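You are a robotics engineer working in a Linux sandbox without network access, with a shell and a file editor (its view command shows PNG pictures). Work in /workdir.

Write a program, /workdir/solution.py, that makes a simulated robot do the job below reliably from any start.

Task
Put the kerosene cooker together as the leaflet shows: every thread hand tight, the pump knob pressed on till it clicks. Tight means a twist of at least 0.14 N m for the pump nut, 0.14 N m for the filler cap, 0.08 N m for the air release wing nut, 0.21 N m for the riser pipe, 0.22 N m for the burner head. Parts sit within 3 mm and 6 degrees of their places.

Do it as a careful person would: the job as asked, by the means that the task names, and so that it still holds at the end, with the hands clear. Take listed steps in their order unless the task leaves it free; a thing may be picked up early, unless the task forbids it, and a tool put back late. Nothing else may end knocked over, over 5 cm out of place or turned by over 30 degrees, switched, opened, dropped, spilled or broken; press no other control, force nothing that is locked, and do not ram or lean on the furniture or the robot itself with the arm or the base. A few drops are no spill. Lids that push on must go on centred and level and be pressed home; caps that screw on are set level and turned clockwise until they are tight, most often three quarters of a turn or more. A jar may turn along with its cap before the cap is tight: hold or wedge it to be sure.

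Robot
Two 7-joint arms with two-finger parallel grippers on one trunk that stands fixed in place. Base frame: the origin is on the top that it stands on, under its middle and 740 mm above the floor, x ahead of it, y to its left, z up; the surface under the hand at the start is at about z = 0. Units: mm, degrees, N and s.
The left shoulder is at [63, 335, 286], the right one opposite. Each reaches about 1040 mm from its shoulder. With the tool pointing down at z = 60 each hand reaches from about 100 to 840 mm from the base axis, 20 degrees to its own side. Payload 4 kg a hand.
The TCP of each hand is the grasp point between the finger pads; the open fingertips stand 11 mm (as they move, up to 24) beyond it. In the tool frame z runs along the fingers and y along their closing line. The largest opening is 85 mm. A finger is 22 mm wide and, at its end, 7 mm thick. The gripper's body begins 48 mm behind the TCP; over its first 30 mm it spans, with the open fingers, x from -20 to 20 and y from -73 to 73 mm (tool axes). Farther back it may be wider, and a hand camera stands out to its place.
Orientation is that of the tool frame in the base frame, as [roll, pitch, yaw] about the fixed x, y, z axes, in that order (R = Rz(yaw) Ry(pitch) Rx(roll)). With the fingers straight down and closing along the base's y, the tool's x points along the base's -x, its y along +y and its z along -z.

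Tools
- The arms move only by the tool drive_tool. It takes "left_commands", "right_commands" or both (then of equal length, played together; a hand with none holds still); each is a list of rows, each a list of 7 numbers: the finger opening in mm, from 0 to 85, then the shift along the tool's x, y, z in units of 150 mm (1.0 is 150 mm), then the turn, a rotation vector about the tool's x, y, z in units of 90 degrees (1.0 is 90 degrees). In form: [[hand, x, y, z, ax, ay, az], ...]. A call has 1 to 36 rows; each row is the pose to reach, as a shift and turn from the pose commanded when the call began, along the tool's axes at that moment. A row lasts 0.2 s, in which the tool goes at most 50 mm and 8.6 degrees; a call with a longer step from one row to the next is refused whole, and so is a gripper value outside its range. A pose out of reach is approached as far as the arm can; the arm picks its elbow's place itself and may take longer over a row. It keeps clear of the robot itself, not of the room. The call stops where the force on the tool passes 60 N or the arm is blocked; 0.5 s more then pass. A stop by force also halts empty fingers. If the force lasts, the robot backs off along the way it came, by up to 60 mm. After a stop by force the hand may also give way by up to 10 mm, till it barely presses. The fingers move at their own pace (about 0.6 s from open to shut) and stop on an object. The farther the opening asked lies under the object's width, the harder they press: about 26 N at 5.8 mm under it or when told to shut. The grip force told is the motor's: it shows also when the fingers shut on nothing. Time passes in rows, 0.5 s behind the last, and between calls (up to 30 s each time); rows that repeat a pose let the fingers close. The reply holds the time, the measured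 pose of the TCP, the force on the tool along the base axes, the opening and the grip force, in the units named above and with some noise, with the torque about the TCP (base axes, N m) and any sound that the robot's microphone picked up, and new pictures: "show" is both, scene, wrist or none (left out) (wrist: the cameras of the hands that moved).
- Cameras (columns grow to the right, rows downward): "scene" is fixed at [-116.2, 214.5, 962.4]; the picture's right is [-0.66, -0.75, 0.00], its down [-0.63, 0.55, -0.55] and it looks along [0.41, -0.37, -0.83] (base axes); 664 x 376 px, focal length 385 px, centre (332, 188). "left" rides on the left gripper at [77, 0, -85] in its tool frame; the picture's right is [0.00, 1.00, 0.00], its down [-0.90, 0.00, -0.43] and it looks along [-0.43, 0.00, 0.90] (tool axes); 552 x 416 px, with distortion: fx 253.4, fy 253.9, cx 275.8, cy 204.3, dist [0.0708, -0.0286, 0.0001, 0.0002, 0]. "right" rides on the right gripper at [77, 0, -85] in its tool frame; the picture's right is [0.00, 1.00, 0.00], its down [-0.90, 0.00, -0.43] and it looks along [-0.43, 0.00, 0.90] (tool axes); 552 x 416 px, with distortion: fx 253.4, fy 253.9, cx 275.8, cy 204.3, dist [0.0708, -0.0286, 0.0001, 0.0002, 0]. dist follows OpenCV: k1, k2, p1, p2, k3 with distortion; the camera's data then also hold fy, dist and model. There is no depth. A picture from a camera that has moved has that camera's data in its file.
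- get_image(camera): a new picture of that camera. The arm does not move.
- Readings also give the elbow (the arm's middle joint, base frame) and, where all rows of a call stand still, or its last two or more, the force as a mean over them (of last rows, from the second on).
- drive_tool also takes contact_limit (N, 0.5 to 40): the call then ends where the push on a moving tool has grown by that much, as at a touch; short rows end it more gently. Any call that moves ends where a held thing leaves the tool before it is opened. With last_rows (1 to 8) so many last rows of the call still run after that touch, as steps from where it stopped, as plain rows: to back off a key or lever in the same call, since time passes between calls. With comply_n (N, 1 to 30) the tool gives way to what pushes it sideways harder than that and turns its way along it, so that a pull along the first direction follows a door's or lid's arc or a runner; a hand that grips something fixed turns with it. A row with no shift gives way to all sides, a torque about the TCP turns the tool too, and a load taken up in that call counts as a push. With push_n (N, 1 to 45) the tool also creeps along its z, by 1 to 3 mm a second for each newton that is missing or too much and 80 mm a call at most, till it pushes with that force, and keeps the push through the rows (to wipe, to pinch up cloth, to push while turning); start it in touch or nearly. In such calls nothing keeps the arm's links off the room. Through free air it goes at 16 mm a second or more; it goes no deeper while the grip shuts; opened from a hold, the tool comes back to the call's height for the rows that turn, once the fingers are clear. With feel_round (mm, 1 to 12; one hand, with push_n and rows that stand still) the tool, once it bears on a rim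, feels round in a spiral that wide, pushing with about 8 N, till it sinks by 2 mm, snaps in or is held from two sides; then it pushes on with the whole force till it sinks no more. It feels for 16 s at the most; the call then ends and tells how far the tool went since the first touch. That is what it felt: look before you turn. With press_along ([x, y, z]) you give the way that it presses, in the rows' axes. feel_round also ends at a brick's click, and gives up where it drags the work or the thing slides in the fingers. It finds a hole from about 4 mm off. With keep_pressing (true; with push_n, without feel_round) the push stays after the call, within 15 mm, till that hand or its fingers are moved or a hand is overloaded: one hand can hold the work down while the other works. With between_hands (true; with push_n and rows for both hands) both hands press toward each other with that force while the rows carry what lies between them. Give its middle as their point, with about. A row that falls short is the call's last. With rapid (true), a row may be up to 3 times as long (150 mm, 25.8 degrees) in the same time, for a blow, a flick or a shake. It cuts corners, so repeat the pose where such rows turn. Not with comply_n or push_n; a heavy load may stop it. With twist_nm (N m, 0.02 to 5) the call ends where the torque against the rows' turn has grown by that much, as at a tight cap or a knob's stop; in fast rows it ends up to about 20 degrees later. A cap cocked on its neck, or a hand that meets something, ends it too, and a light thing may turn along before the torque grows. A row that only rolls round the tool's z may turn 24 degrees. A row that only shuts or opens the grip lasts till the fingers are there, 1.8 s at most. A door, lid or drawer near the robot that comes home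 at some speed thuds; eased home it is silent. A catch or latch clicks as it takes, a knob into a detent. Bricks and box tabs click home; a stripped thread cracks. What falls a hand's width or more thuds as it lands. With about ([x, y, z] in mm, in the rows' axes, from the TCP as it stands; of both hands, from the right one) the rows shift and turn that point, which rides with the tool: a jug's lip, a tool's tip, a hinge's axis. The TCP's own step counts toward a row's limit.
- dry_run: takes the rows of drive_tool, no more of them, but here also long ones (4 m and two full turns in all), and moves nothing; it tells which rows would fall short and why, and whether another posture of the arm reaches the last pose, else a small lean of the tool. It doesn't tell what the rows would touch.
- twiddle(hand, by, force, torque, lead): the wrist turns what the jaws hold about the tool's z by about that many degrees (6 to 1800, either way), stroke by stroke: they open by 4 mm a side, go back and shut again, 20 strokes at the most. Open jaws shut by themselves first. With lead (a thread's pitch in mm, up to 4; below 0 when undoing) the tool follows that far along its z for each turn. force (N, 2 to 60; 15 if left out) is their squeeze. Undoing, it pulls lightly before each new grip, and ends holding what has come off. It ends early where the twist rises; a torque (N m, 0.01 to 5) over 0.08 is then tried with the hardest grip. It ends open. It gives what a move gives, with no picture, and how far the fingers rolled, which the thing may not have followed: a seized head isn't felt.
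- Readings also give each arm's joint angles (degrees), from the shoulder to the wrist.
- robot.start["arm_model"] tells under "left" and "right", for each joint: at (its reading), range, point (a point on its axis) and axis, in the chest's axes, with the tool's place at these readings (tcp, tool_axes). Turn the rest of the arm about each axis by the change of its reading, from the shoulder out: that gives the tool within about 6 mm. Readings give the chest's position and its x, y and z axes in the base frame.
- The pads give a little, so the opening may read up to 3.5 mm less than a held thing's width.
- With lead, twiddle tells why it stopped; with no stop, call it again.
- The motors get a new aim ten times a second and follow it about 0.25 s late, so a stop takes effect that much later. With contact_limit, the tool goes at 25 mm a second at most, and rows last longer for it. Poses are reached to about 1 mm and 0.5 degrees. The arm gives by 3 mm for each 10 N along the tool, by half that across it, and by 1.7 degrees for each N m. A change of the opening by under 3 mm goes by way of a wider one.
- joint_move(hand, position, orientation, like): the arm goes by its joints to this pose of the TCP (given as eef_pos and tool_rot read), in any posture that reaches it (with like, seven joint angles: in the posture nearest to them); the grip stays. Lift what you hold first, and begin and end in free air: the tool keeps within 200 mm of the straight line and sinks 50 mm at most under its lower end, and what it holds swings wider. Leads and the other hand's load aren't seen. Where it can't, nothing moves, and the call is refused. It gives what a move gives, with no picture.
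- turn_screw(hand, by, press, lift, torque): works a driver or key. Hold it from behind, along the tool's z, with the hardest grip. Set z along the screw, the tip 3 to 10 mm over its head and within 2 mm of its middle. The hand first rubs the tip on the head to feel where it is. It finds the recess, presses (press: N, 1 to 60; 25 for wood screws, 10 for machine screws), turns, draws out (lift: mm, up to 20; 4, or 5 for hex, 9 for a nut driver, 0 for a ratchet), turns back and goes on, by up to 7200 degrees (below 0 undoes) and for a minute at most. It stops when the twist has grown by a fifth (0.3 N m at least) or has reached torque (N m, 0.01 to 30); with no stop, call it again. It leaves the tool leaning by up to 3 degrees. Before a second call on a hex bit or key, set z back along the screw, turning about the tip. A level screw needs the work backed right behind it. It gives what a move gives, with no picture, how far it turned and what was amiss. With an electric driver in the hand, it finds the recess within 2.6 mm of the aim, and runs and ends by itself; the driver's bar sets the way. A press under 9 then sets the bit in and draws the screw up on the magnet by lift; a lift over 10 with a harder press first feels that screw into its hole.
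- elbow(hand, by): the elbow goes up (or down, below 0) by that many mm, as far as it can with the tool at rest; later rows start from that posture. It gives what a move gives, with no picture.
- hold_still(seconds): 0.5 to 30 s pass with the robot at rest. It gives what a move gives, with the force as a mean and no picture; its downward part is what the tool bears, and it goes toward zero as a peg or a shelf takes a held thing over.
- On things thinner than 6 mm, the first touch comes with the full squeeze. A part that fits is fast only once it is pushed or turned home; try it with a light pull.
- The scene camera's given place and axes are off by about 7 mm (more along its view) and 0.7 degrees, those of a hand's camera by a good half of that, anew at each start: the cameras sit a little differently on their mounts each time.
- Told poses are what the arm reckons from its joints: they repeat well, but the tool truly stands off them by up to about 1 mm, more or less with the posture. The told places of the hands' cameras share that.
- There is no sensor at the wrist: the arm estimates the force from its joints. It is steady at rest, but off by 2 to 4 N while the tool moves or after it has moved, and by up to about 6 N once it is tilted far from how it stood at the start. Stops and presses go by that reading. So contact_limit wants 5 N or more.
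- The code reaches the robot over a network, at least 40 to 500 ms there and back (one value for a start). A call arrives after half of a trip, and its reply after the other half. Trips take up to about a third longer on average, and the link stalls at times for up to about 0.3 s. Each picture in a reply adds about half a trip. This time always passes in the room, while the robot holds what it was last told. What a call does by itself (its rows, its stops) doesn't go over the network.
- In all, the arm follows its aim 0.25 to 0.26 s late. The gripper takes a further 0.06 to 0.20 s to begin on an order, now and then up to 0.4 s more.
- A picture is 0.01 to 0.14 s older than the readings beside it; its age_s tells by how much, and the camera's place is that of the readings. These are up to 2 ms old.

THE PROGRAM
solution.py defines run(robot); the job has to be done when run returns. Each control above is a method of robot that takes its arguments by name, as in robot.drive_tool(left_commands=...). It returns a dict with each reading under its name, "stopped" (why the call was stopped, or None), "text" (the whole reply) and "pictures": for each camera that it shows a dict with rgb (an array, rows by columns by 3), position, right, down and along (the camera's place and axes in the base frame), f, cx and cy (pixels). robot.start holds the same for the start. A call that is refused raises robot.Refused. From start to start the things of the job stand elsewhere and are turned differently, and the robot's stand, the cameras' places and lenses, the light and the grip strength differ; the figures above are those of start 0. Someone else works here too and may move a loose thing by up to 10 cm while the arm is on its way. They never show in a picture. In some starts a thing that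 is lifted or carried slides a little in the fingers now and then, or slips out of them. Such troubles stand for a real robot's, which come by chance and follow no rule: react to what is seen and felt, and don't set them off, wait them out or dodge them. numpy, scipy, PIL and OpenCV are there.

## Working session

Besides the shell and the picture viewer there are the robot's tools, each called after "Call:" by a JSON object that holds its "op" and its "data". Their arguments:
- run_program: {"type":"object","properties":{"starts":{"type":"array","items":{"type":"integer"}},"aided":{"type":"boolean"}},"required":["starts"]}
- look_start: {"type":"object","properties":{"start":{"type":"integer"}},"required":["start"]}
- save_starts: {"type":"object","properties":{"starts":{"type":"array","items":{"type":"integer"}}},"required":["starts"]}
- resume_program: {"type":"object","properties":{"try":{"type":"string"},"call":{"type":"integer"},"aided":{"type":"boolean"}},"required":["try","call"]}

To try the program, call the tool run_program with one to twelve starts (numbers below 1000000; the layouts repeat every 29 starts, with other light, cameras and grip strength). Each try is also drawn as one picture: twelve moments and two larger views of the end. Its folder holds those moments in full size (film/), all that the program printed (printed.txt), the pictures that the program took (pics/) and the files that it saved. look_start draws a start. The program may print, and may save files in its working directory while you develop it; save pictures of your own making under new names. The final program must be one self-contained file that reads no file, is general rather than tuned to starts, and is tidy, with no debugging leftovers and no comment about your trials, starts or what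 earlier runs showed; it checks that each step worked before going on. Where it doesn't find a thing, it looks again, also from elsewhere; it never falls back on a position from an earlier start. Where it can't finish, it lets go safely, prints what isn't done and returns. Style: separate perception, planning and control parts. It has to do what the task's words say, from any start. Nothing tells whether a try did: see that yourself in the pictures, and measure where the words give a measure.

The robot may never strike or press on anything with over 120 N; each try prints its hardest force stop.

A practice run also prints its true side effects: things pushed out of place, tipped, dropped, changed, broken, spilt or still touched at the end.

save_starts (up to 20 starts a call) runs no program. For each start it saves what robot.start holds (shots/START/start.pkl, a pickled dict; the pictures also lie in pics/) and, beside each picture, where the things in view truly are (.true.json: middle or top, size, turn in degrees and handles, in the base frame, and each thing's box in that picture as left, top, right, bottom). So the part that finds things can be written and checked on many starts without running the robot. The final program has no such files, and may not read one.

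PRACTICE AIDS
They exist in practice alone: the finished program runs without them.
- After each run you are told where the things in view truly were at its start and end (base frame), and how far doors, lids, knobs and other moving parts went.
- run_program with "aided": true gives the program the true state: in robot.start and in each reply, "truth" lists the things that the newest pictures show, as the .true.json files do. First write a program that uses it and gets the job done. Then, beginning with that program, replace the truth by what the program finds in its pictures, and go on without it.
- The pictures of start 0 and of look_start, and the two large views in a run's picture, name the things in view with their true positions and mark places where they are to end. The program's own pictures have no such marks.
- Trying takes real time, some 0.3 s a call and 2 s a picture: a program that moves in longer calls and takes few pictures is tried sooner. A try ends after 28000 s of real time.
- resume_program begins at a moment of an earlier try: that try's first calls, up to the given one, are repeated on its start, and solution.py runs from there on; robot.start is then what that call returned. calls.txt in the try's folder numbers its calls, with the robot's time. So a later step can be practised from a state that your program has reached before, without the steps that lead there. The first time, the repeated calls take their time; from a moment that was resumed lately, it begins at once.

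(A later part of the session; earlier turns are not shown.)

```bash
cd /workdir/src; cat f_kin.py g_room.py i_route.py j_survey.py
```

```text
class Linkage:
    """The kinematics of one arm: a shoulder, an elbow and a wrist, with the elbow kept on top."""

    MARGINS = np.array([5, 5, 5, 5, 8, 4, 8])

    def __init__(self, model, chest):
        points, axes = np.array(model["point"]) + chest, unit(model["axis"])
        tool = pose_of(np.array(model["tcp"]) + chest, Rotation.from_matrix(np.array(model["tool_axes"]).T).as_matrix())
        self.shoulder = np.array([*points[0, :2], points[1, 2]])
        self.foot = self.shoulder * [1, 1, 0]
        self.upper, self.fore = np.linalg.norm(points[3] - points[1]), np.linalg.norm(points[5] - points[3])
        self.hand = np.linalg.norm(tool[:3, 3] - points[5])
        self.low, self.high = np.array(model["range"]).T + np.outer([1, -1], self.MARGINS)
        self.signs, reached = np.zeros(7), np.eye(4)
        for k, (axis, angle) in enumerate(zip(axes, model["at"])):
            own = Y if k % 2 else Z
            self.signs[k] = np.sign(axis @ reached[:3, :3] @ own)
            reached = reached @ turn(own, self.signs[k] * angle)
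        self.flange = reached[:3, :3].T @ tool[:3, :3]

    def solve(self, pose):
        """The joint angles for a pose of the tool, or None."""
        reach = pose[:3, 3] - self.hand * pose[:3, 2] - self.shoulder
        span, out = np.linalg.norm(reach), math.hypot(reach[0], reach[1])
        bend = (span ** 2 - self.upper ** 2 - self.fore ** 2) / (2 * self.upper * self.fore)
        if abs(bend) > 0.97 or out < 90:
            return None
        bend, swing = math.acos(bend), math.atan2(reach[1], reach[0])
        lean = math.atan2(out, reach[2]) - math.atan2(self.fore * math.sin(bend), self.upper + self.fore * math.cos(bend))
        (c, s), (cp, sp) = (math.cos(swing), math.sin(swing)), (math.cos(lean + bend), math.sin(lean + bend))
        rest = np.array([[c * cp, s * cp, -sp], [-s, c, 0], [c * sp, s * sp, cp]]) @ pose[:3, :3] @ self.flange.T
        side = 1 if rest[0, 2] > -0.3 * abs(rest[1, 2]) else -1
        joints = self.signs * np.degrees([
            swing, lean, 0, bend, math.atan2(side * rest[1, 2], side * rest[0, 2]),
            side * math.acos(np.clip(rest[2, 2], -1, 1)), math.atan2(side * rest[2, 1], -side * rest[2, 0])])
        return joints if (joints >= self.low).all() and (joints <= self.high).all() else None

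    def bones(self, joints):
        """The shoulder, elbow and wrist, and the pose of the tool."""
        reached, points = pose_of(self.shoulder), []
        for k, (angle, length) in enumerate(zip(self.signs * joints, (0, self.upper, 0, self.fore, 0, self.hand, 0))):
            reached = reached @ turn(Y if k % 2 else Z, angle) @ shift(z=length)
            points.append(reached[:3, 3])
        return np.array(points[0:5:2]), reached @ pose_of(axes=self.flange)


class Room:
    """What stands in the hands' way: the things that are known, and the space that no picture shows to be free."""

    CELL, CORNER, SHAPE = 10.0, np.array([-500.0, -1250.0]), (165, 250)
    TALL, UNSEEN = 275.0, 700.0     # the heights to allow for on the table and beyond it

    def __init__(self, feet):
        self.cells = self.CORNER + self.CELL * lattice(*map(np.arange, self.SHAPE))
        self.ceiling = np.full(len(self.cells), self.UNSEEN)
        self.sightings = np.zeros(len(self.cells), int)
        self.feet = np.array([*feet, (0, 0, 0)])
        self.explain(self.feet, 90)
        self.things = []
        self.refresh()

    def carve(self, view):
        """Wherever a line of sight reaches the bare table, the space above that line is free."""
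        near = np.flatnonzero(np.linalg.norm(self.cells - view.eye[:2], axis=1) < 750)
        for level in (250, 200, 150, 100, 60, 30, 15, 0):
            if level < view.eye[2] - 60:
                free = near[sample(view.bare, view.project(np.c_[self.cells[near], np.full(len(near), level)])) > 250]
                self.ceiling[free] = np.minimum(self.ceiling[free], level)
                self.sightings[free] += level == 0
        under_hand = np.linalg.norm(self.cells - view.tool[:2, 3], axis=1) < 135
        self.ceiling[under_hand] = np.minimum(self.ceiling[under_hand], self.TALL)

    def explain(self, points, margin):
        """Take whatever hides the table near these points to be something known."""
        self.ceiling[cKDTree(points[:, :2]).query(self.cells, distance_upper_bound=margin)[0] < margin] = 0

    def add(self, *things):
        for thing in things:
            self.things.append(thing)
            if thing.quality > LIKELY or thing.kind not in SMALL_PARTS:
                self.explain(thing.points, 22)
        self.refresh()

    def remove(self, *things):
        self.things = [thing for thing in self.things if thing not in things]
        self.refresh()

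    def apart_from(self, thing):
        return [other for other in self.things if other is not thing]

    def refresh(self, without=None):
        """Gather the obstacles anew, leaving out the thing that is being handled."""
        self.cloud = np.concatenate([[(0, 0, -100)], *(thing.points for thing in self.apart_from(without))])
        self.cloud = self.cloud[np.abs(self.cloud[:, 2]) > 2]
        self.tree = cKDTree(self.cloud)
        self.inland = np.full(len(self.cells), -1.0)    # how far each cell lies inside the outline of the table
        table = ndimage.binary_opening((self.sightings > 1).reshape(self.SHAPE), iterations=2).ravel()
        if table.any():
            sides = ConvexHull(self.cells[table]).equations
            self.inland = -(self.cells @ sides[:, :2].T + sides[:, 2]).max(1)
        heights = np.minimum(self.ceiling, np.where(self.inland > 10, self.TALL, self.UNSEEN))
        self.heights = ndimage.maximum_filter(ndimage.minimum_filter(heights.reshape(self.SHAPE), 2), 3).ravel()

    def index(self, points):
        index = np.round((np.asarray(points)[..., :2] - self.CORNER) / self.CELL).astype(int)
        return np.ravel_multi_index(tuple(index.T), self.SHAPE, mode="clip")

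    def trespass(self, points):
        """How many of the points lie in space that isn't known to be free."""
        return int((points[:, 2] < self.heights[self.index(points)]).sum())

    def gaps(self, points, most):
        """How far each point is from the known things and the table."""
        return np.minimum(self.tree.query(points, distance_upper_bound=most)[0], np.clip(points[:, 2], 0, most))

    def clearance(self, tool, width):
        """The gap between the hand and the nearest known thing, up to 20 mm."""
        local = carry(inverse(tool), self.cloud)
        local = local[(np.abs(local[:, :2]) < 120).all(1) & (local[:, 2] < 45)]
        return min([20.0] + [plate.distance(local).min() for plate in hand_solids(width) if len(local)])

    def height_around(self, point, radius):
        return self.cloud[np.linalg.norm(self.cloud[:, :2] - point[:2], axis=1) < radius, 2].max(initial=0)

    def open_ground(self):
        """A test of whether a part not yet known might lie at a spot."""
        tall = ndimage.binary_dilation(ndimage.binary_opening(self.heights.reshape(self.SHAPE) >= 150, np.ones((9, 9)))).ravel()
        taken = cKDTree(np.concatenate([self.feet, *(thing.points for thing in self.things if thing.kind not in (BOARD, STAND)
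                                                     and thing.quality > LIKELY - 0.1 * (thing.kind not in SMALL_PARTS))])[:, :2])
        return lambda spot: (self.inland[self.index(spot)] > -15 and not tall[self.index(spot)] and taken.query(spot[:2])[0] > 5
                             and cdist([spot], self.feet).min() > 58)

    def elbow_room(self):
        """How far each cell is from anything on the table, from the board's edge and from the table's."""
        floor = floor_under(np.c_[self.cells, np.zeros(len(self.cells))], self.things).reshape(self.SHAPE)
        taken = (self.heights > 0) | (self.inland < 30) | (ndimage.morphological_gradient(floor, 2) > 0).ravel()
        taken[self.index(self.cloud[self.cloud[:, 2] > BOARD.height + 1])] = True
        taken |= cdist(self.cells, self.feet[:, :2]).min(1) < 90
        return self.CELL * ndimage.distance_transform_edt(~taken.reshape(self.SHAPE)).ravel()


CRUISE = 335.0                  # height of the tool's centre on its way from place to place
ROW_TURN, ROW_ROLL = 8.0, 23.0  # how far the tool may turn in a row, and how far if it only rolls
MAST = np.concatenate([beads([(0, 0, 0), (0, 0, 110)]) + 30 * bearing(60 * k) for k in range(6)] + [beads([(0, 0, 110), (-190, 0, 900)])])


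def skeleton(linkage, joints):
    """Points along the middle of an arm, from its foot to its palm, and the pose of its tool."""
    bones, tool = linkage.bones(joints)
    return beads([linkage.foot, *bones, carry(tool, (0, 0, -60))]), tool


def robot_gap(linkage, joints, width, others):
    """How much room an arm has to spare toward its own foot, the camera mast and the other arm's points."""
    line, tool = skeleton(linkage, joints)
    hand = carry(tool, hand_points(width))
    return min(cdist(hand, line[:22]).min() - 58, cdist(hand, MAST).min() - 45, cdist(line[12:], MAST).min() - 90,
               cdist(hand, others).min() - 62, cdist(line, others).min() - 132)


@dataclass(eq=False)
class Posture:
    joints: np.ndarray
    pose: np.ndarray


def posture(linkage, pose):
    joints = linkage.solve(pose)
    return None if joints is None else Posture(joints, pose)


def raised(linkage, pose, most):
    """The posture straight above a pose, as high as the arm gets up to `most`; None if that is no height at all."""
    return next(filter(None, (posture(linkage, shift(z=rise) @ pose) for rise in np.arange(most, 15, -15))), None)


def waypoints(linkage, end, cruise):
    """Sets of postures that lead from one end of a route up to cruising height and to a comfortable distance."""
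    above = raised(linkage, end.pose, cruise - end.pose[2, 3])
    out = (end.pose[:3, 3] - linkage.foot) * [1, 1, 0]
    easy = linkage.solve(hand_down(linkage.foot + unit(out) * np.clip(np.linalg.norm(out), 300, 480) + cruise * Z, heading(out)))
    if easy is not None:
        easy[6] = end.joints[6]
        easy = Posture(easy, linkage.bones(easy)[1])
    return [via for via in ([], [above], [easy], [above, easy]) if all(via)]


@dataclass
class Route:
    postures: list
    blocked: bool       # by something known or by the robot itself
    trespass: float     # into space that isn't known to be free


def plan_route(room, linkage, start, goal, width, load, others):
    """The best way between two postures; `load` holds the points of what the hand carries, in the tool's frame."""
    moving = np.concatenate([hand_points(width), load])
    cruise = CRUISE + max(0.0, moving[:, 2].max() - 60)

    def troubles(joints):
        line, tool = skeleton(linkage, joints)
        points = np.concatenate([carry(tool, moving), line[30:-12] - 50 * Z])
        gaps, spare = room.gaps(points, 30), robot_gap(linkage, joints, width, others)
        return np.array([((1 - gaps / 30) ** 2).sum() + max(0.0, 1 - spare / 20), room.trespass(points), max(12 - gaps.min(), -spare, 0)])

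    @lru_cache(maxsize=None)
    def leg_troubles(a, b):
        way = np.abs(b.joints - a.joints)
        steps = np.linspace(a.joints, b.joints, 3 + int(way[:6].max() / 2.5 + way[6] / 12))[1:-1]
        found = np.array([troubles(joints) for joints in steps])
        found[:, 2] = found[:, 2] > unavoidable + 3 * (unavoidable > 0)
        return found.sum(0)

    unavoidable = max(troubles(start.joints)[2], troubles(goal.joints)[2])
    best, least = None, math.inf
    for route in sorted(([start, *out, *back[::-1], goal] for out in waypoints(linkage, start, cruise)
                         for back in waypoints(linkage, goal, cruise)), key=len):
        if 0.3 * len(route) < least:
            crowding, trespass, blocked = sum(leg_troubles(a, b) for a, b in itertools.pairwise(route))
            total = 0.3 * len(route) + crowding + 0.3 * trespass + 1000 * blocked
            if total < least:
                postures = [step for a, b in itertools.pairwise(route) for step in gentle_steps(linkage, a, b)]
                best, least = Route(postures, blocked > 0, trespass), total
    return best


def gentle_steps(linkage, a, b):
    """Split a move of the joints until the tool stays near the straight line in each piece."""
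    path = np.array([linkage.bones(joints)[1][:3, 3] for joints in np.linspace(a.joints, b.joints, 9)])
    strays = np.linalg.norm(path - np.linspace(path[0], path[-1], 9), axis=1).max() > 140
    if strays or path[:, 2].min() < path[[0, -1], 2].min() - 30:
        middle = Posture((a.joints + b.joints) / 2, linkage.bones((a.joints + b.joints) / 2)[1])
        return gentle_steps(linkage, a, middle) + gentle_steps(linkage, middle, b)
    return [b]




def straight_line(start, end, pace):
    """Poses of the tool a row apart, from just after one pose to another."""
    change = inverse(start) @ end
    way, twist = change[:3, 3], rotation_vector(change)
    rolls_only = np.abs([*way, *twist[:2]]).max() < 1e-6
    count = max(1, math.ceil(np.linalg.norm(way) / pace), math.ceil(np.linalg.norm(twist) / (ROW_ROLL if rolls_only else ROW_TURN)))
    return [start @ shift(*way * k / count) @ turn(twist, k / count) for k in range(1, count + 1)]


def arc(frame, grip, start, end, gently=False):
    """Poses of the tool a row apart, as a part in its grip turns about the z of a frame between two angles."""
    rolls_only = np.abs(grip[:2, 2:]).max() < 1e-6 and not gently
    count = math.ceil(abs(end - start) / (ROW_ROLL if rolls_only else ROW_TURN))
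    return [frame @ turn(Z, angle) @ grip for angle in np.linspace(start, end, count + 1)]


def nearest_on_way(poses, pose):
    """The pose on the straight way through some poses that is nearest to another."""
    way = [poses[0], *(step for a, b in itertools.pairwise(poses) for step in straight_line(a, b, 0.1))]
    return min(way, key=lambda step: np.linalg.norm((step - pose)[:3, 3]))
class Coverage:
    """Chooses where to take the next picture of the table from."""

    def __init__(self, room, cameras, views):
        """`cameras` pairs the linkage of each arm with any view that it took with open fingers."""
        self.room, self.picked = room, np.flatnonzero((np.indices(room.SHAPE) % 3 == 0).all(0))
        self.points = np.c_[room.cells[self.picked], np.zeros(len(self.picked))]
        self.counts = sum((self.covered(view) for view in views), np.zeros(len(self.picked)))
        self.stands, self.last_used = [], None
        for linkage, view in cameras:
            trial = copy.copy(view)
            for out, side, roll in itertools.product((290, 380, 470, 560), span(110, 14), (0, -80, 80, -150, 150)):
                trial.tool = hand_down(linkage.foot + out * bearing(side) + (CRUISE - 20) * Z, side + roll)
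                if linkage.solve(trial.tool) is not None:
                    self.stands.append((linkage, trial.tool, self.covered(trial)))

    def covered(self, view):
        steep = np.linalg.norm(self.points[:, :2] - view.eye[:2], axis=1) < 0.95 * view.eye[2]
        return steep & view.shows(view.project(self.points))

    def add(self, view, linkage):
        self.counts, self.last_used = self.counts + self.covered(view), linkage
        self.stands = [stand for stand in self.stands if np.abs(stand[1] - view.tool).max() > 1.5 or
                       angle_between(stand[1][:3, 0], view.tool[:3, 0]) > 5]

    def ranked(self, middle, radius, thorough):
        """The stands that add enough to what is known around a point, the best first, each as (linkage, pose).

        Bare table needs to be seen only once, unless the search is thorough."""
        near = np.linalg.norm(self.points[:, :2] - middle[:2], axis=1) < radius
        inland = self.room.inland[self.picked]
        cluttered = thorough | (ndimage.maximum_filter(self.room.ceiling.reshape(self.room.SHAPE), 3).ravel()[self.picked] > 0)
        worth = near * np.where(self.counts == 0, inland > -120, cluttered * (inland > 0) * (self.counts < 4) * 2 / (1 + self.counts))
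        gains = [worth @ covered * (1.5 if linkage is self.last_used else 1) for linkage, _, covered in self.stands]
        return [self.stands[k][:2] for k in np.argsort(gains)[::-1] if gains[k] > 20]
```

```bash
cd /workdir/src; cat k_grasp.py l_arm.py
```

```text
LEANS = (0, *(side * lean for lean in (8, 16, 25, 35, 42, 50, 58, 75, 90, 122, 130, 138, 145, 165) for side in (-1, 1)), 180)
PICK_GAP, SEAT_GAP = 15.0, 7.0      # by how much the open fingers clear a part, on the table and on the cooker
STAND_OFFS = (120, 95, 70)          # how far from a part the hand stops to look at it
HOVER = 25.0                        # how far above its entry a part stops to be lined up


@dataclass(frozen=True, eq=False)
class Grip:
    hold: Hold
    pose: np.ndarray    # of the tool, in the part's frame
    merit: float        # the share of the hold that the pads cover well


@lru_cache(maxsize=None)
def grips(hold, lean):
    """The ways to close on a hold with the tool leaning from the part's axis by some degrees, the best first."""
    axes = turn(Y, lean) @ turn(X, 180)
    across, along = axes[:3, 0], axes[:3, 2]
    if abs(lean) < 60:
        ends = lattice(span(14, 2), [0], hold.floor + 11 * abs(across[2]) + np.arange(hold.high - hold.floor))
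    else:
        ends = lattice(span(14, 1), [0], np.arange(hold.low - 6, hold.high + 6))
        ends = ends[ends[:, 0] * np.sign(along[0]) + 11 * abs(across[0]) < hold.width / 2 + 0.5]
    band = np.linspace(hold.low, hold.high, 13)[:, None] * Z - ends[:, None]
    sideways, depth = band @ across, -band @ along
    cover = np.clip((11 - np.abs(sideways)) / 5, 0, 1) * np.clip(depth / 2.5, 0, 1) * (depth < 36)
    merits = cover.mean(1) - 0.01 * np.abs(sideways.mean(1)) - 0.001 * depth.mean(1)
    frame = turn(Z, hold.frame[0]) @ shift(hold.frame[1])
    return [Grip(hold, frame @ shift(*ends[k] - fingertip(hold.width) * along) @ axes, merits[k])
            for k in np.argsort(-merits) if merits[k] > hold.least]


def turning_width(kind, hold):
    """How far apart the fingers must be to turn around a part."""
    return hold.width if hold.is_round else 2 * kind.hull[:, 0].max()


def squared_up(pose):
    """The same pose of a round part, turned about its axis so that its y is level."""
    up = pose[2, :3]
    return pose @ turn(Z, heading(up)) if math.hypot(up[0], up[1]) > 0.01 else pose


def turned_like(kind, pose, like):
    """The same pose of a part, turned about its axis to be as near as it can to another."""
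    spin = heading(pose[:3, :3].T @ like[:3, 0])
    return pose @ turn(Z, spin - wrapped(spin, kind.period) if kind.period else spin)


@dataclass
class Plan:
    """How an arm takes a part and where it brings it: to its seat, or to a spot on the table for a better grip."""
    cost: float
    linkage: Linkage
    grip: Grip
    part: np.ndarray            # the pose of the part, turned about its axis as the grip needs it
    spot: np.ndarray = None     # its pose on the table, if it doesn't go to its seat


class Planner:
    """Finds grips that fit both where a part lies and where it goes."""

    def __init__(self, room, linkages):
        self.room, self.linkages = room, linkages

    def stand_off(self, linkage, tool):
        return next(filter(None, (posture(linkage, tool @ shift(z=-back)) for back in STAND_OFFS)), None)

    def lift_needed(self, kind, part):
        """How far a part has to rise to clear what stands around it."""
        return max(60, self.room.height_around(part[:3, 3], kind.radius + 100) + 25 - carry(part, kind.hull)[:, 2].min())

    def stance(self, linkage, kind, part, grip, gap):
        """What speaks against a hand holding a part at a pose, coming or leaving; infinite if it can't."""
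        room, tool, width = self.room, part @ grip.pose, min(85.0, grip.hold.width + gap)
        hand, here = carry(tool, hand_points(width)), posture(linkage, tool)
        back = here and self.stand_off(linkage, tool)
        if not back or hand[:, 2].min() < 0.5 or hand[hand_points(width)[:, 2] < -20, 2].min() < 8:
            return math.inf
        other = next(other for other in self.linkages if other is not linkage)
        spare = min(robot_gap(linkage, end.joints, width, beads([other.foot, other.shoulder + 60 * Z])) for end in (here, back))
        clear = math.inf
        for pose, opening in ((tool, width), (tool, grip.hold.width), (tool @ shift(z=-50), width)):
            clear = min(clear, room.clearance(pose, opening)) if min(clear, spare) > 0.5 else 0
        if clear <= 0.5:
            return math.inf
        needed = self.lift_needed(kind, part)
        top = raised(linkage, tool, needed)
        short = needed - (top.pose[2, 3] - tool[2, 3] if top else 0)
        return (3 / (1 + clear) + max(0.0, 1 - spare / 25) + 0.1 * room.trespass(np.concatenate([hand, carry(back.pose, hand_points(width))]))
                + short / 25 + (STAND_OFFS[0] - np.linalg.norm((back.pose - tool)[:3, 3])) / 50
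                + abs(here.joints[6]) / 300 + 0.2 * (abs(here.joints[5]) < 15))

    def picks(self, linkage, thing, hold, lean):
        """For each grip of that lean that can take the part: the cost, and the part's pose as the grip needs it."""
        kind, ways, best = thing.kind, grips(hold, lean), {}
        tips = np.array([carry(grip.pose, np.concatenate([pad.corners for pad in pads(hold.width)])) for grip in ways]).reshape(-1, 3)
        for spin in np.arange(0, 360, kind.period or 15) if ways else ():
            part = (thing.pose if kind.period else squared_up(thing.pose)) @ turn(Z, spin)
            points = carry(part, tips)
            fits = (points[:, 2] - floor_under(points, self.room.things)).reshape(len(ways), -1).min(1) > 0.9
            if fits.any():
                grip = ways[np.argmax(fits)]
                cost = self.stance(linkage, kind, part, grip, PICK_GAP) + 3 * (1 - grip.merit)
                cost += abs((part @ grip.pose)[2, 1]) + max(0.0, tilt_of(part @ grip.pose @ turn(X, 180)) - 35) / 20
                if cost < best.get(grip, (math.inf,))[0]:
                    best[grip] = cost, part
        return best

    def seating(self, linkage, grip, step, tank):
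        """The cost of seating a part, its turn about its axis as it goes on, and the sweep of a screwing stroke."""
        kind, pitch = step.kind, 10 if step.thread else step.kind.period or 15
        seat = tank @ step.place @ shift(z=1 if step.thread else 2.5)
        gap = SEAT_GAP + (turning_width(kind, grip.hold) - grip.hold.width if step.thread else 0)
        spins = np.arange(0, 360, pitch)
        costs = np.array([self.stance(linkage, kind, seat @ turn(Z, spin), grip, gap) for spin in spins])
        hover = tank @ shift(*step.at, step.entry + HOVER + 5)
        starts = np.array([0 if posture(linkage, hover @ turn(Z, spin) @ grip.pose) else math.inf for spin in spins])
        if not step.thread:
            return (costs + starts).min(), spins[np.argmin(costs + starts)], 0
        best = math.inf, 0, 0
        for sweep in range(40, 241, pitch) if grip.hold.is_round else (kind.period,):
            worst = np.max([np.roll(costs, k) for k in range(sweep // pitch + 1)], axis=0) + starts + 100 / sweep
            best = min(best, (worst.min(), spins[np.argmin(worst)], sweep))
        return best

    def spots(self, linkage, thing, finishers):
        """Open places on the table that this arm reaches with ease, and so does one that can seat the part."""
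        cells = self.room.cells
        awkward = [np.maximum(0, np.abs(np.linalg.norm(cells - arm.foot[:2], axis=1) - 440) - 130) for arm in (linkage, *finishers)]
        room = self.room.elbow_room()
        worth = np.minimum(room, 80 + thing.kind.radius) - awkward[0] - np.min(awkward[1:], axis=0) - 0.02 * cdist(cells, [thing.middle[:2]])[:, 0]
        worth += 0.4 * np.minimum(0, cdist(cells, self.room.feet[:, :2]).min(1) - 280)
        worth[room < thing.kind.radius + 8] = -math.inf
        for _ in range(3):
            if worth.max() > -120:
                spot = cells[np.argmax(worth)]
                worth[np.linalg.norm(cells - spot, axis=1) < 90] = -math.inf
                yield spot

    def staging(self, linkage, grip, thing, tilts, spots):
        """The cost of setting a part down at one of some tilts, and its pose there."""
        kind, best = thing.kind, (math.inf, None)
        for tilt in tilts:
            lying = turn(grip.pose[:3, 1], tilt)
            slant = tilt_of(lying @ grip.pose @ turn(X, 180))
            for (rank, spot), spin in itertools.product(enumerate(spots), range(0, 360, 30)) if slant < 60 else ():
                axes = turn(Z, spin) @ lying
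                cost = abs(tilt) / 30 + 0.2 * rank + max(0.0, slant - 35) / 20 + 2 * abs(axes[:2, 2] @ unit(spot - linkage.foot[:2]))
                if cost < best[0]:
                    part = settled(kind, shift(*spot) @ axes @ shift(*-kind.middle), self.room.things)
                    best = min(best, (cost + self.stance(linkage, kind, part, grip, SEAT_GAP), part), key=lambda entry: entry[0])
        return best

    def choose(self, thing, step, tank, most_tilt, last_used):
        """The best plan for a part, or None; it may be set down on the way at any tilt up to `most_tilt`."""
        self.room.refresh(without=thing)
        kind = thing.kind
        seating = lru_cache(maxsize=None)(lambda linkage, grip: self.seating(linkage, grip, step, tank)[0])
        tilts = sorted({side * rest for rest in kind.rests for side in (1, -1) if rest <= most_tilt})

        @lru_cache(maxsize=None)
        def spots(linkage):
            able = ([arm for arm in self.linkages if seating(arm, grip) < math.inf] for lean in LEANS[:7] for grip in grips(kind.holds[0], lean)[:1])
            return list(self.spots(linkage, thing, next(filter(None, able), self.linkages)))

        best = Plan(math.inf, None, None, None)
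        for lean, hold, linkage in itertools.product(LEANS, kind.holds, self.linkages):
            direct = abs(lean) / (2.5 if step.thread else 4 if 0 in tilts else 12) + 0.5 * (linkage is not last_used)
            if abs(lean) > (90 if kind in RODS else 60) or step.thread and hold is not kind.holds[0] or kind in SMALL_PARTS and 1 < tilt_of(thing.pose) < 45:
                direct = math.inf
            staged = 5 + abs(lean) / 40 if tilts else math.inf
            if min(direct, staged) + 0.6 < best.cost and abs(abs(lean) - tilt_of(thing.pose)) < 62:
                for grip, (cost, part) in self.picks(linkage, thing, hold, lean).items():
                    if cost + direct < best.cost:
                        best = min(best, Plan(cost + direct + seating(linkage, grip), linkage, grip, part), key=lambda plan: plan.cost)
                    if cost + staged < best.cost:
                        extra, spot = self.staging(linkage, grip, thing, tilts, spots(linkage))
                        best = min(best, Plan(cost + staged + extra, linkage, grip, part, spot), key=lambda plan: plan.cost)
        self.room.refresh()
        return best if best.cost < math.inf else None


# =============================================================================
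# Control: the arms
# =============================================================================

class Setback(Exception):
    """Something didn't work out as planned; `spot` tells where a part was lost, if one was."""

    def __init__(self, message, spot=None):
        super().__init__(message)
        self.spot = spot


class Impasse(Exception):
    """The job can't be finished."""


@dataclass
class Load:
    """A part in a hand."""
    kind: Kind
    grip: Grip          # as it was planned
    held: np.ndarray    # its pose in the tool's frame, as it was last seen
    origin: np.ndarray  # where it was taken from


class Arm:
    """One arm with its hand and camera; `aim` is the pose that the tool was last told to take."""

    def __init__(self, robot, side):
        self.robot, self.side, self.load, self.sounds = robot, side, None, []
        self.linkage = Linkage(robot.start["arm_model"][side], np.array(robot.start["chest position"]))
        self.note(robot.start)
        self.aim, self.opening = self.pose, min(85.0, self.width)
        self.told_mount = inverse(self.pose) @ camera_pose(robot.start["pictures"][side])
        self.lens = Lens(self.told_mount)

    def note(self, reply):
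        read = {key[len(self.side) + 1:]: value for key, value in reply.items() if key.startswith(self.side)}
        self.pose = pose_of(read["eef_pos"], Rotation.from_euler("xyz", read["tool_rot"], degrees=True).as_matrix())
        self.joints, self.width, self.squeeze = np.array(read["joint angles"]), read["width"], read["gripper_force"]
        self.twist = read["wrist_torque"][2]
        self.fell_short = any("out of reach" in key for key in read)
        self.sounds.append(str(reply.get("heard", "")))

    def call(self, control, **arguments):
        try:
            reply = getattr(self.robot, control)(**arguments)
        except self.robot.Refused as refusal:
            raise Setback(f"the {self.side} arm refused a move ({refusal})") from None
        before = self.pose[:3, 3]
        self.note(reply)
        if self.load and not self.holds(self.load.grip.hold):
            self.aim, self.load, way = self.pose, None, self.pose[:3, 3] - before
            raise Setback("it slipped out of the fingers", self.pose[:3, 3] - min(200, np.linalg.norm(way)) * unit(way))
        return reply

    def holds(self, hold):
        return self.width > hold.width - min(3.5, 0.45 * hold.width)

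    @property
    def outline(self):
        return skeleton(self.linkage, self.joints)[0]

    @property
    def cargo(self):
        """Points of the part in the hand, in the tool's frame."""
        if not self.load:
            return np.zeros((0, 3))
        return carry(self.load.held, self.load.kind.points[::1 + len(self.load.kind.points) // 200])

    def drive(self, poses, opening=None, **options):
        """Lead the tool through the poses, a row each, and then set the fingers; tell whether it was stopped."""
        rows = [(self.opening, pose) for pose in poses]
        if opening is not None:
            rows.append((float(np.clip(opening, 0, 85)), poses[-1] if poses else self.aim))
        for first in range(0, len(rows), 36):
            openings, goals = zip(*rows[first:first + 36])
            steps = [inverse(self.aim) @ goal for goal in goals]
            commands = np.c_[openings, [step[:3, 3] / 150 for step in steps], unwrapped(map(rotation_vector, steps)) / 90]
            self.reply = self.call("drive_tool", **{self.side + "_commands": commands.round(6).tolist()}, **options)
            stopped = self.reply["stopped"]
            if stopped or "push_n" in options:
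                self.aim = nearest_on_way([self.aim, *goals], self.pose) if "row's line" in str(stopped) else self.pose
                return True
            self.aim, self.opening = goals[-1], openings[-1]
            if self.fell_short and np.linalg.norm((self.pose - self.aim)[:3, 3]) > 3:
                self.aim = self.pose
                raise Setback(f"the {self.side} arm fell short of its aim")
        return False

    def glide(self, pose, pace=35):
        """Go to a pose along a straight line, at most `pace` millimetres a row."""
        if self.drive(straight_line(self.aim, pose, pace)):
            raise Setback(f"the {self.side} hand met something")

    def probe(self, pose, force, pace=2):
        """Go slowly toward a pose until the hand meets a force; tell whether it did."""
        return self.drive(straight_line(self.aim, pose, pace), contact_limit=force)

    def feel_round(self):
        """Rub a held part in a spiral on what it bears on, until it sinks in."""
        self.drive([self.aim] * 2, push_n=8, feel_round=4, press_along=(-self.aim[2, :3]).tolist())

    def swing(self, goal):
        """Go to a posture by the joints."""
        angles = Rotation.from_matrix(goal.pose[:3, :3]).as_euler("xyz", degrees=True)
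        stopped = self.call("joint_move", hand=self.side, position=goal.pose[:3, 3].tolist(),
                            orientation=angles.tolist(), like=goal.joints.tolist())["stopped"]
        self.aim = self.pose if stopped else goal.pose
        if stopped:
            raise Setback(f"the {self.side} arm was stopped on its way")

    def follow(self, route):
        for goal in route.postures:
            change = np.abs(goal.joints - self.joints)
            plumb = flat_distance(goal.pose[:3, 3], self.aim[:3, 3]) < 10 and np.abs(goal.pose - self.aim)[:3, :3].max() < 0.1
            if plumb or change[:6].max() < 15 and change[6] < 40:
                self.glide(goal.pose)
            else:
                self.swing(goal)

    def grip(self, opening):
        self.drive([], opening)

    def lift_elbow(self):
        """Rolling the hand to and fro lets the elbow sag sideways."""
        if abs(self.joints[2]) > 30:
            self.call("elbow", hand=self.side, by=120)

    def look(self):
        """Take a picture, in free air."""
        self.drive([self.aim], show="wrist")
        picture = self.reply["pictures"][self.side]
        self.aim = pose_of(self.pose[:3, 3], camera_pose(picture)[:3, :3] @ self.told_mount[:3, :3].T)
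        return View(picture, self.lens, self.aim, self.width)
```

```bash
cd /workdir/src; cat m_bench.py
```

```text
# =============================================================================
# Control: getting about, and keeping track of where things are
# =============================================================================

class Bench:
    """Both arms in their room."""

    AHEAD = np.array([400.0, 0.0, 0.0])     # where the search for the work begins

    def __init__(self, robot):
        self.arms = [Arm(robot, side) for side in ("left", "right")]
        self.room = Room([arm.linkage.foot for arm in self.arms])
        self.cameras, self.tank, self.fitted, self.mirages = [], None, {}, []

    def arm_of(self, linkage):
        return next(arm for arm in self.arms if arm.linkage is linkage)

    def partner(self, arm):
        return next(other for other in self.arms if other is not arm)

    def route(self, arm, goal):
        return plan_route(self.room, arm.linkage, Posture(arm.joints, arm.aim), goal, arm.opening, arm.cargo, self.partner(arm).outline)

    def park(self, arm, busy):
        """Move an arm aside if that brings it clearly farther from some points."""
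        def crowding(joints):
            return np.sum(np.maximum(0, 1 - cdist(skeleton(arm.linkage, joints)[0][14:], busy).min(1) / 330) ** 2)

        outward, now = np.sign(arm.linkage.foot[1]), crowding(arm.joints)
        poses = [hand_down(arm.linkage.foot + out * bearing(outward * side) + CRUISE * Z, outward * side)
                 for out in (300, 420) for side in range(-45, 106, 15)]
        goals = [goal for goal in (posture(arm.linkage, pose) for pose in poses) if goal and self.is_free(arm, goal)
                 and crowding(goal.joints) < 0.7 * now - 0.1]
        for goal in sorted(goals, key=lambda goal: crowding(goal.joints) + abs(goal.joints[0] - arm.joints[0]) / 300)[:6]:
            route = self.route(arm, goal)
            if not route.blocked and route.trespass < 10:
                return arm.follow(route)

    def travel(self, arm, pose, daring=True):
        """Bring a tool to a pose, with the other arm out of the way; only a daring move may graze what no picture showed."""
        goal = posture(arm.linkage, pose)
        if goal is None:
            raise Setback(f"the {arm.side} arm can't reach the place")
        way = np.linspace(arm.joints, goal.joints, 5)
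        self.park(self.partner(arm), np.concatenate([skeleton(arm.linkage, joints)[0][14:] for joints in way]))
        route = self.route(arm, goal)
        if route.blocked or route.trespass > 10 and not daring:
            raise Setback(f"the {arm.side} arm has no free way")
        arm.follow(route)

    def is_free(self, arm, goal):
        """Whether a posture is known to be clear of everything but the other arm, which can make way."""
        column = beads([self.partner(arm).linkage.foot, self.partner(arm).linkage.foot + 600 * Z])
        return (self.room.trespass(carry(goal.pose, hand_points(85.0)) - 10 * Z) == 0 and self.room.clearance(goal.pose, 85.0) > 15
                and robot_gap(arm.linkage, goal.joints, 85.0, column) > 10)

    def look(self, arm):
        view = arm.look().mask_fingers()
        self.room.carve(view)
        self.room.refresh()
        return view

    def view_from(self, arm, pose):
        """A picture from a pose, or None if the hand can't get there safely."""
        goal = posture(arm.linkage, pose)
        if goal is None or not self.is_free(arm, goal):
            return None
        try:
            self.travel(arm, pose, daring=False)
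            if arm.opening < 85:
                arm.grip(85)
            return self.look(arm)
        except Setback:
            return None

    def explore(self, coverage, middle, radius, count, thorough=False):
        """Take up to so many pictures of the table around a point, each from where it adds most."""
        views = []
        for _ in range(count):
            for linkage, pose in coverage.ranked(middle, radius, thorough):
                view = self.view_from(self.arm_of(linkage), pose)
                if view:
                    coverage.add(view, linkage)
                    views.append(view)
                    break
            else:
                break
        return views

    def first_views(self, arm):
        """Look around on the spot, and learn from the pictures how the camera sits and how it sees the table."""
        roll, views = turn(Z, -60 * np.sign(arm.joints[6] * arm.linkage.signs[6])), []
        for opening in (85, 45, 12):
            arm.drive(straight_line(arm.aim, arm.aim @ roll, 1) if views else [], opening)
            views.append(arm.look())
        calibrate_on_pads(views)
        arm.lens.learn_table([view.mask_fingers() for view in views])
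        for view in views:
            self.room.carve(view)
        self.room.refresh()
        self.cameras.append((arm.linkage, views[0]))
        return views

    def tank_views(self, arm):
        """Look at the tank from all around, and correct the camera's mount by it."""
        out = (self.tank.middle - arm.linkage.foot) * [1, 1, 0]
        stand = arm.linkage.foot + unit(out) * np.clip(np.linalg.norm(out), 260, 640) + 175 * Z
        if flat_distance(stand, self.tank.middle) > 130:
            return []
        rolls = sorted((-120, 0, 120), key=lambda roll: roll * arm.joints[6] * arm.linkage.signs[6])
        views = list(filter(None, (self.view_from(arm, hand_down(stand, heading(out) + roll)) for roll in rolls)))
        if len(views) > 1:
            self.tank.pose = calibrate_on_tank(views, self.tank.pose, self.room.apart_from(self.tank))
        return views

    def survey(self):
        """Find the tank and everything that belongs to it."""
        views = [view for arm in self.arms for view in self.first_views(arm)]
        coverage = Coverage(self.room, self.cameras, views)
        for radius in (450, 600, 800):
            views += self.explore(coverage, self.AHEAD, radius, 5)
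            self.tank = find_large(views, Chart(views, self.AHEAD, radius + 150, 5.0), TANK, [])
            if self.tank and self.tank.quality > LIKELY:
                break
        else:
            raise Impasse("the tank is nowhere to be seen")
        self.room.add(self.tank)
        views += self.explore(coverage, self.tank.middle, 600, 12)
        self.list_large(views, (BOARD, RACK, PAN_SUPPORT), self.tank.middle, 750)
        for arm in self.arms:
            views += self.tank_views(arm)
        self.list_large(views, (BOARD, RACK, PAN_SUPPORT), self.tank.middle, 750)
        self.list_small(views, SMALL_PARTS, self.tank.middle, 630)

    def loose(self, *kinds):
        return [thing for thing in self.room.things if thing.kind in kinds and thing not in self.fitted]

    def list_large(self, views, kinds, middle, radius):
        """Find some large things anew around a point, and the rods with their holder."""
        chart = Chart(views, middle, radius, 5.0)
        for kind in kinds:
            stale = self.loose(kind) + [rod for rod in self.loose(*RODS) if kind is RACK and tilt_of(rod.pose) < 30]
            scenery = [thing for thing in self.room.things if thing not in stale]
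            found = find_large(views, chart, kind, scenery)
            if found and found.quality > DOUBTFUL:
                self.room.remove(*stale)
                self.room.add(found, *(find_rods(views, found, scenery + [found]) if kind is RACK else ()))

    def list_small(self, views, kinds, middle, radius):
        """Find some small parts anew around a point."""
        def is_open(spot):
            return open_ground(spot) and all(flat_distance(spot, mirage.middle) > 25 for mirage in self.mirages if mirage.kind in kinds)

        self.room.remove(*self.loose(*kinds))
        open_ground = self.room.open_ground()
        for thing in find_small(views, Chart(views, middle, radius), kinds, self.room.things, is_open):
            self.room.add(thing, *stand_under(thing, self.room.things))

    def likeliest_loose(self, kind):
        return max(self.loose(kind), key=lambda thing: thing.quality, default=None)

    def locate(self, kind):
        """The likeliest loose part of a kind; it is searched for if none is known."""
        thing = self.likeliest_loose(kind)
        if thing and kind in SMALL_PARTS and thing.quality < LIKELY:
            thing = self.scrutinise(thing)
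        return thing or self.search(kind)

    def search(self, kind, spot=None):
        """Look for a part around the spot where it was lost, if there is one, and then all over the table."""
        coverage, views = Coverage(self.room, self.cameras, []), []
        nearby = [] if spot is None else [(spot, 140, 2, SURE), (spot, 140, 2, LIKELY), (spot, 300, 5, LIKELY)]
        for middle, radius, count, least in nearby + [(self.tank.middle, 650, 14, DOUBTFUL)] + [(self.tank.middle, 650, 0, DOUBTFUL)] * 3:
            views += self.explore(coverage, middle, radius, count, thorough=True)
            found = self.recognise(views, kind, middle, radius) if views else None
            if found and least < found.quality < SURE and kind in SMALL_PARTS:
                found = self.scrutinise(found)
            if found and found.quality > least:
                return found
        raise Impasse(f"the {kind.name} is nowhere to be seen")

    def recognise(self, views, kind, spot, radius):
        """Bring what is known of a kind of part up to date from pictures around a spot; tell the likeliest."""
        if kind is PAN_SUPPORT:
            self.list_large(views, [kind], spot, radius + kind.radius)
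        elif kind in SMALL_PARTS:
            self.list_small(views, [kind], spot, radius)
        else:
            self.list_large(views, [RACK], spot, radius + RACK.radius)
            lying = find_lying_rod(views, Chart(views, spot, radius + kind.radius), kind, self.room.things)
            if lying and lying.quality > LIKELY:
                self.room.remove(*(rod for rod in self.loose(kind) if overlap(rod, lying) and tilt_of(rod.pose) > 30))
                self.room.add(lying)
                return lying
        return self.likeliest_loose(kind)

    def scrutinise(self, thing):
        """Take a near look at a doubtful part from wherever is safe; tell it if it proves real."""
        stands = ((arm, hand_down(thing.middle - back * bearing(side) + height * Z, side))
                  for height, back in ((130, 0), (210, -40)) for arm in sorted(self.arms, key=lambda arm: flat_distance(arm.linkage.foot, thing.middle))
                  for side in heading(thing.middle - arm.linkage.foot) + np.array([0, 80, -80, 160]))
        view = next(filter(None, (self.view_from(*stand) for stand in stands)), None)
        seen = view and find_again([view], thing, self.room.apart_from(thing))
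        self.room.remove(thing)
        if seen and seen.quality > LIKELY:
            self.room.add(seen)
            return seen
        self.mirages.append(thing)
        return None

    def confirm(self, thing, views):
        """The part as near pictures show it."""
        seen = find_again(views, thing, self.room.apart_from(thing))
        self.room.remove(thing)
        unmoved = seen and thing.quality > SURE and np.linalg.norm(seen.middle - thing.middle) < 4
        if not seen or seen.quality < LIKELY - 0.1 * unmoved:
            raise Setback("it isn't where it was seen", thing.middle)
        seen.quality = max(seen.quality, thing.quality * unmoved)
        self.room.add(seen)
        return seen

    def count_as_fitted(self, thing):
        self.fitted[thing] = inverse(self.tank.pose) @ thing.pose
        self.room.remove(thing)
        self.room.add(thing)

    def sight_cooker(self, view, in_front):
        """Bring the pose of the tank and of all that is on it up to date."""
        found = find_cooker(view, self.tank.pose, [(thing.kind, place) for thing, place in self.fitted.items()], in_front)
        if found.quality < DOUBTFUL:
            raise Setback("the cooker can't be made out")
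        self.tank.pose = found.pose
        for thing, place in self.fitted.items():
            thing.pose = found.pose @ place
        self.room.refresh()
```

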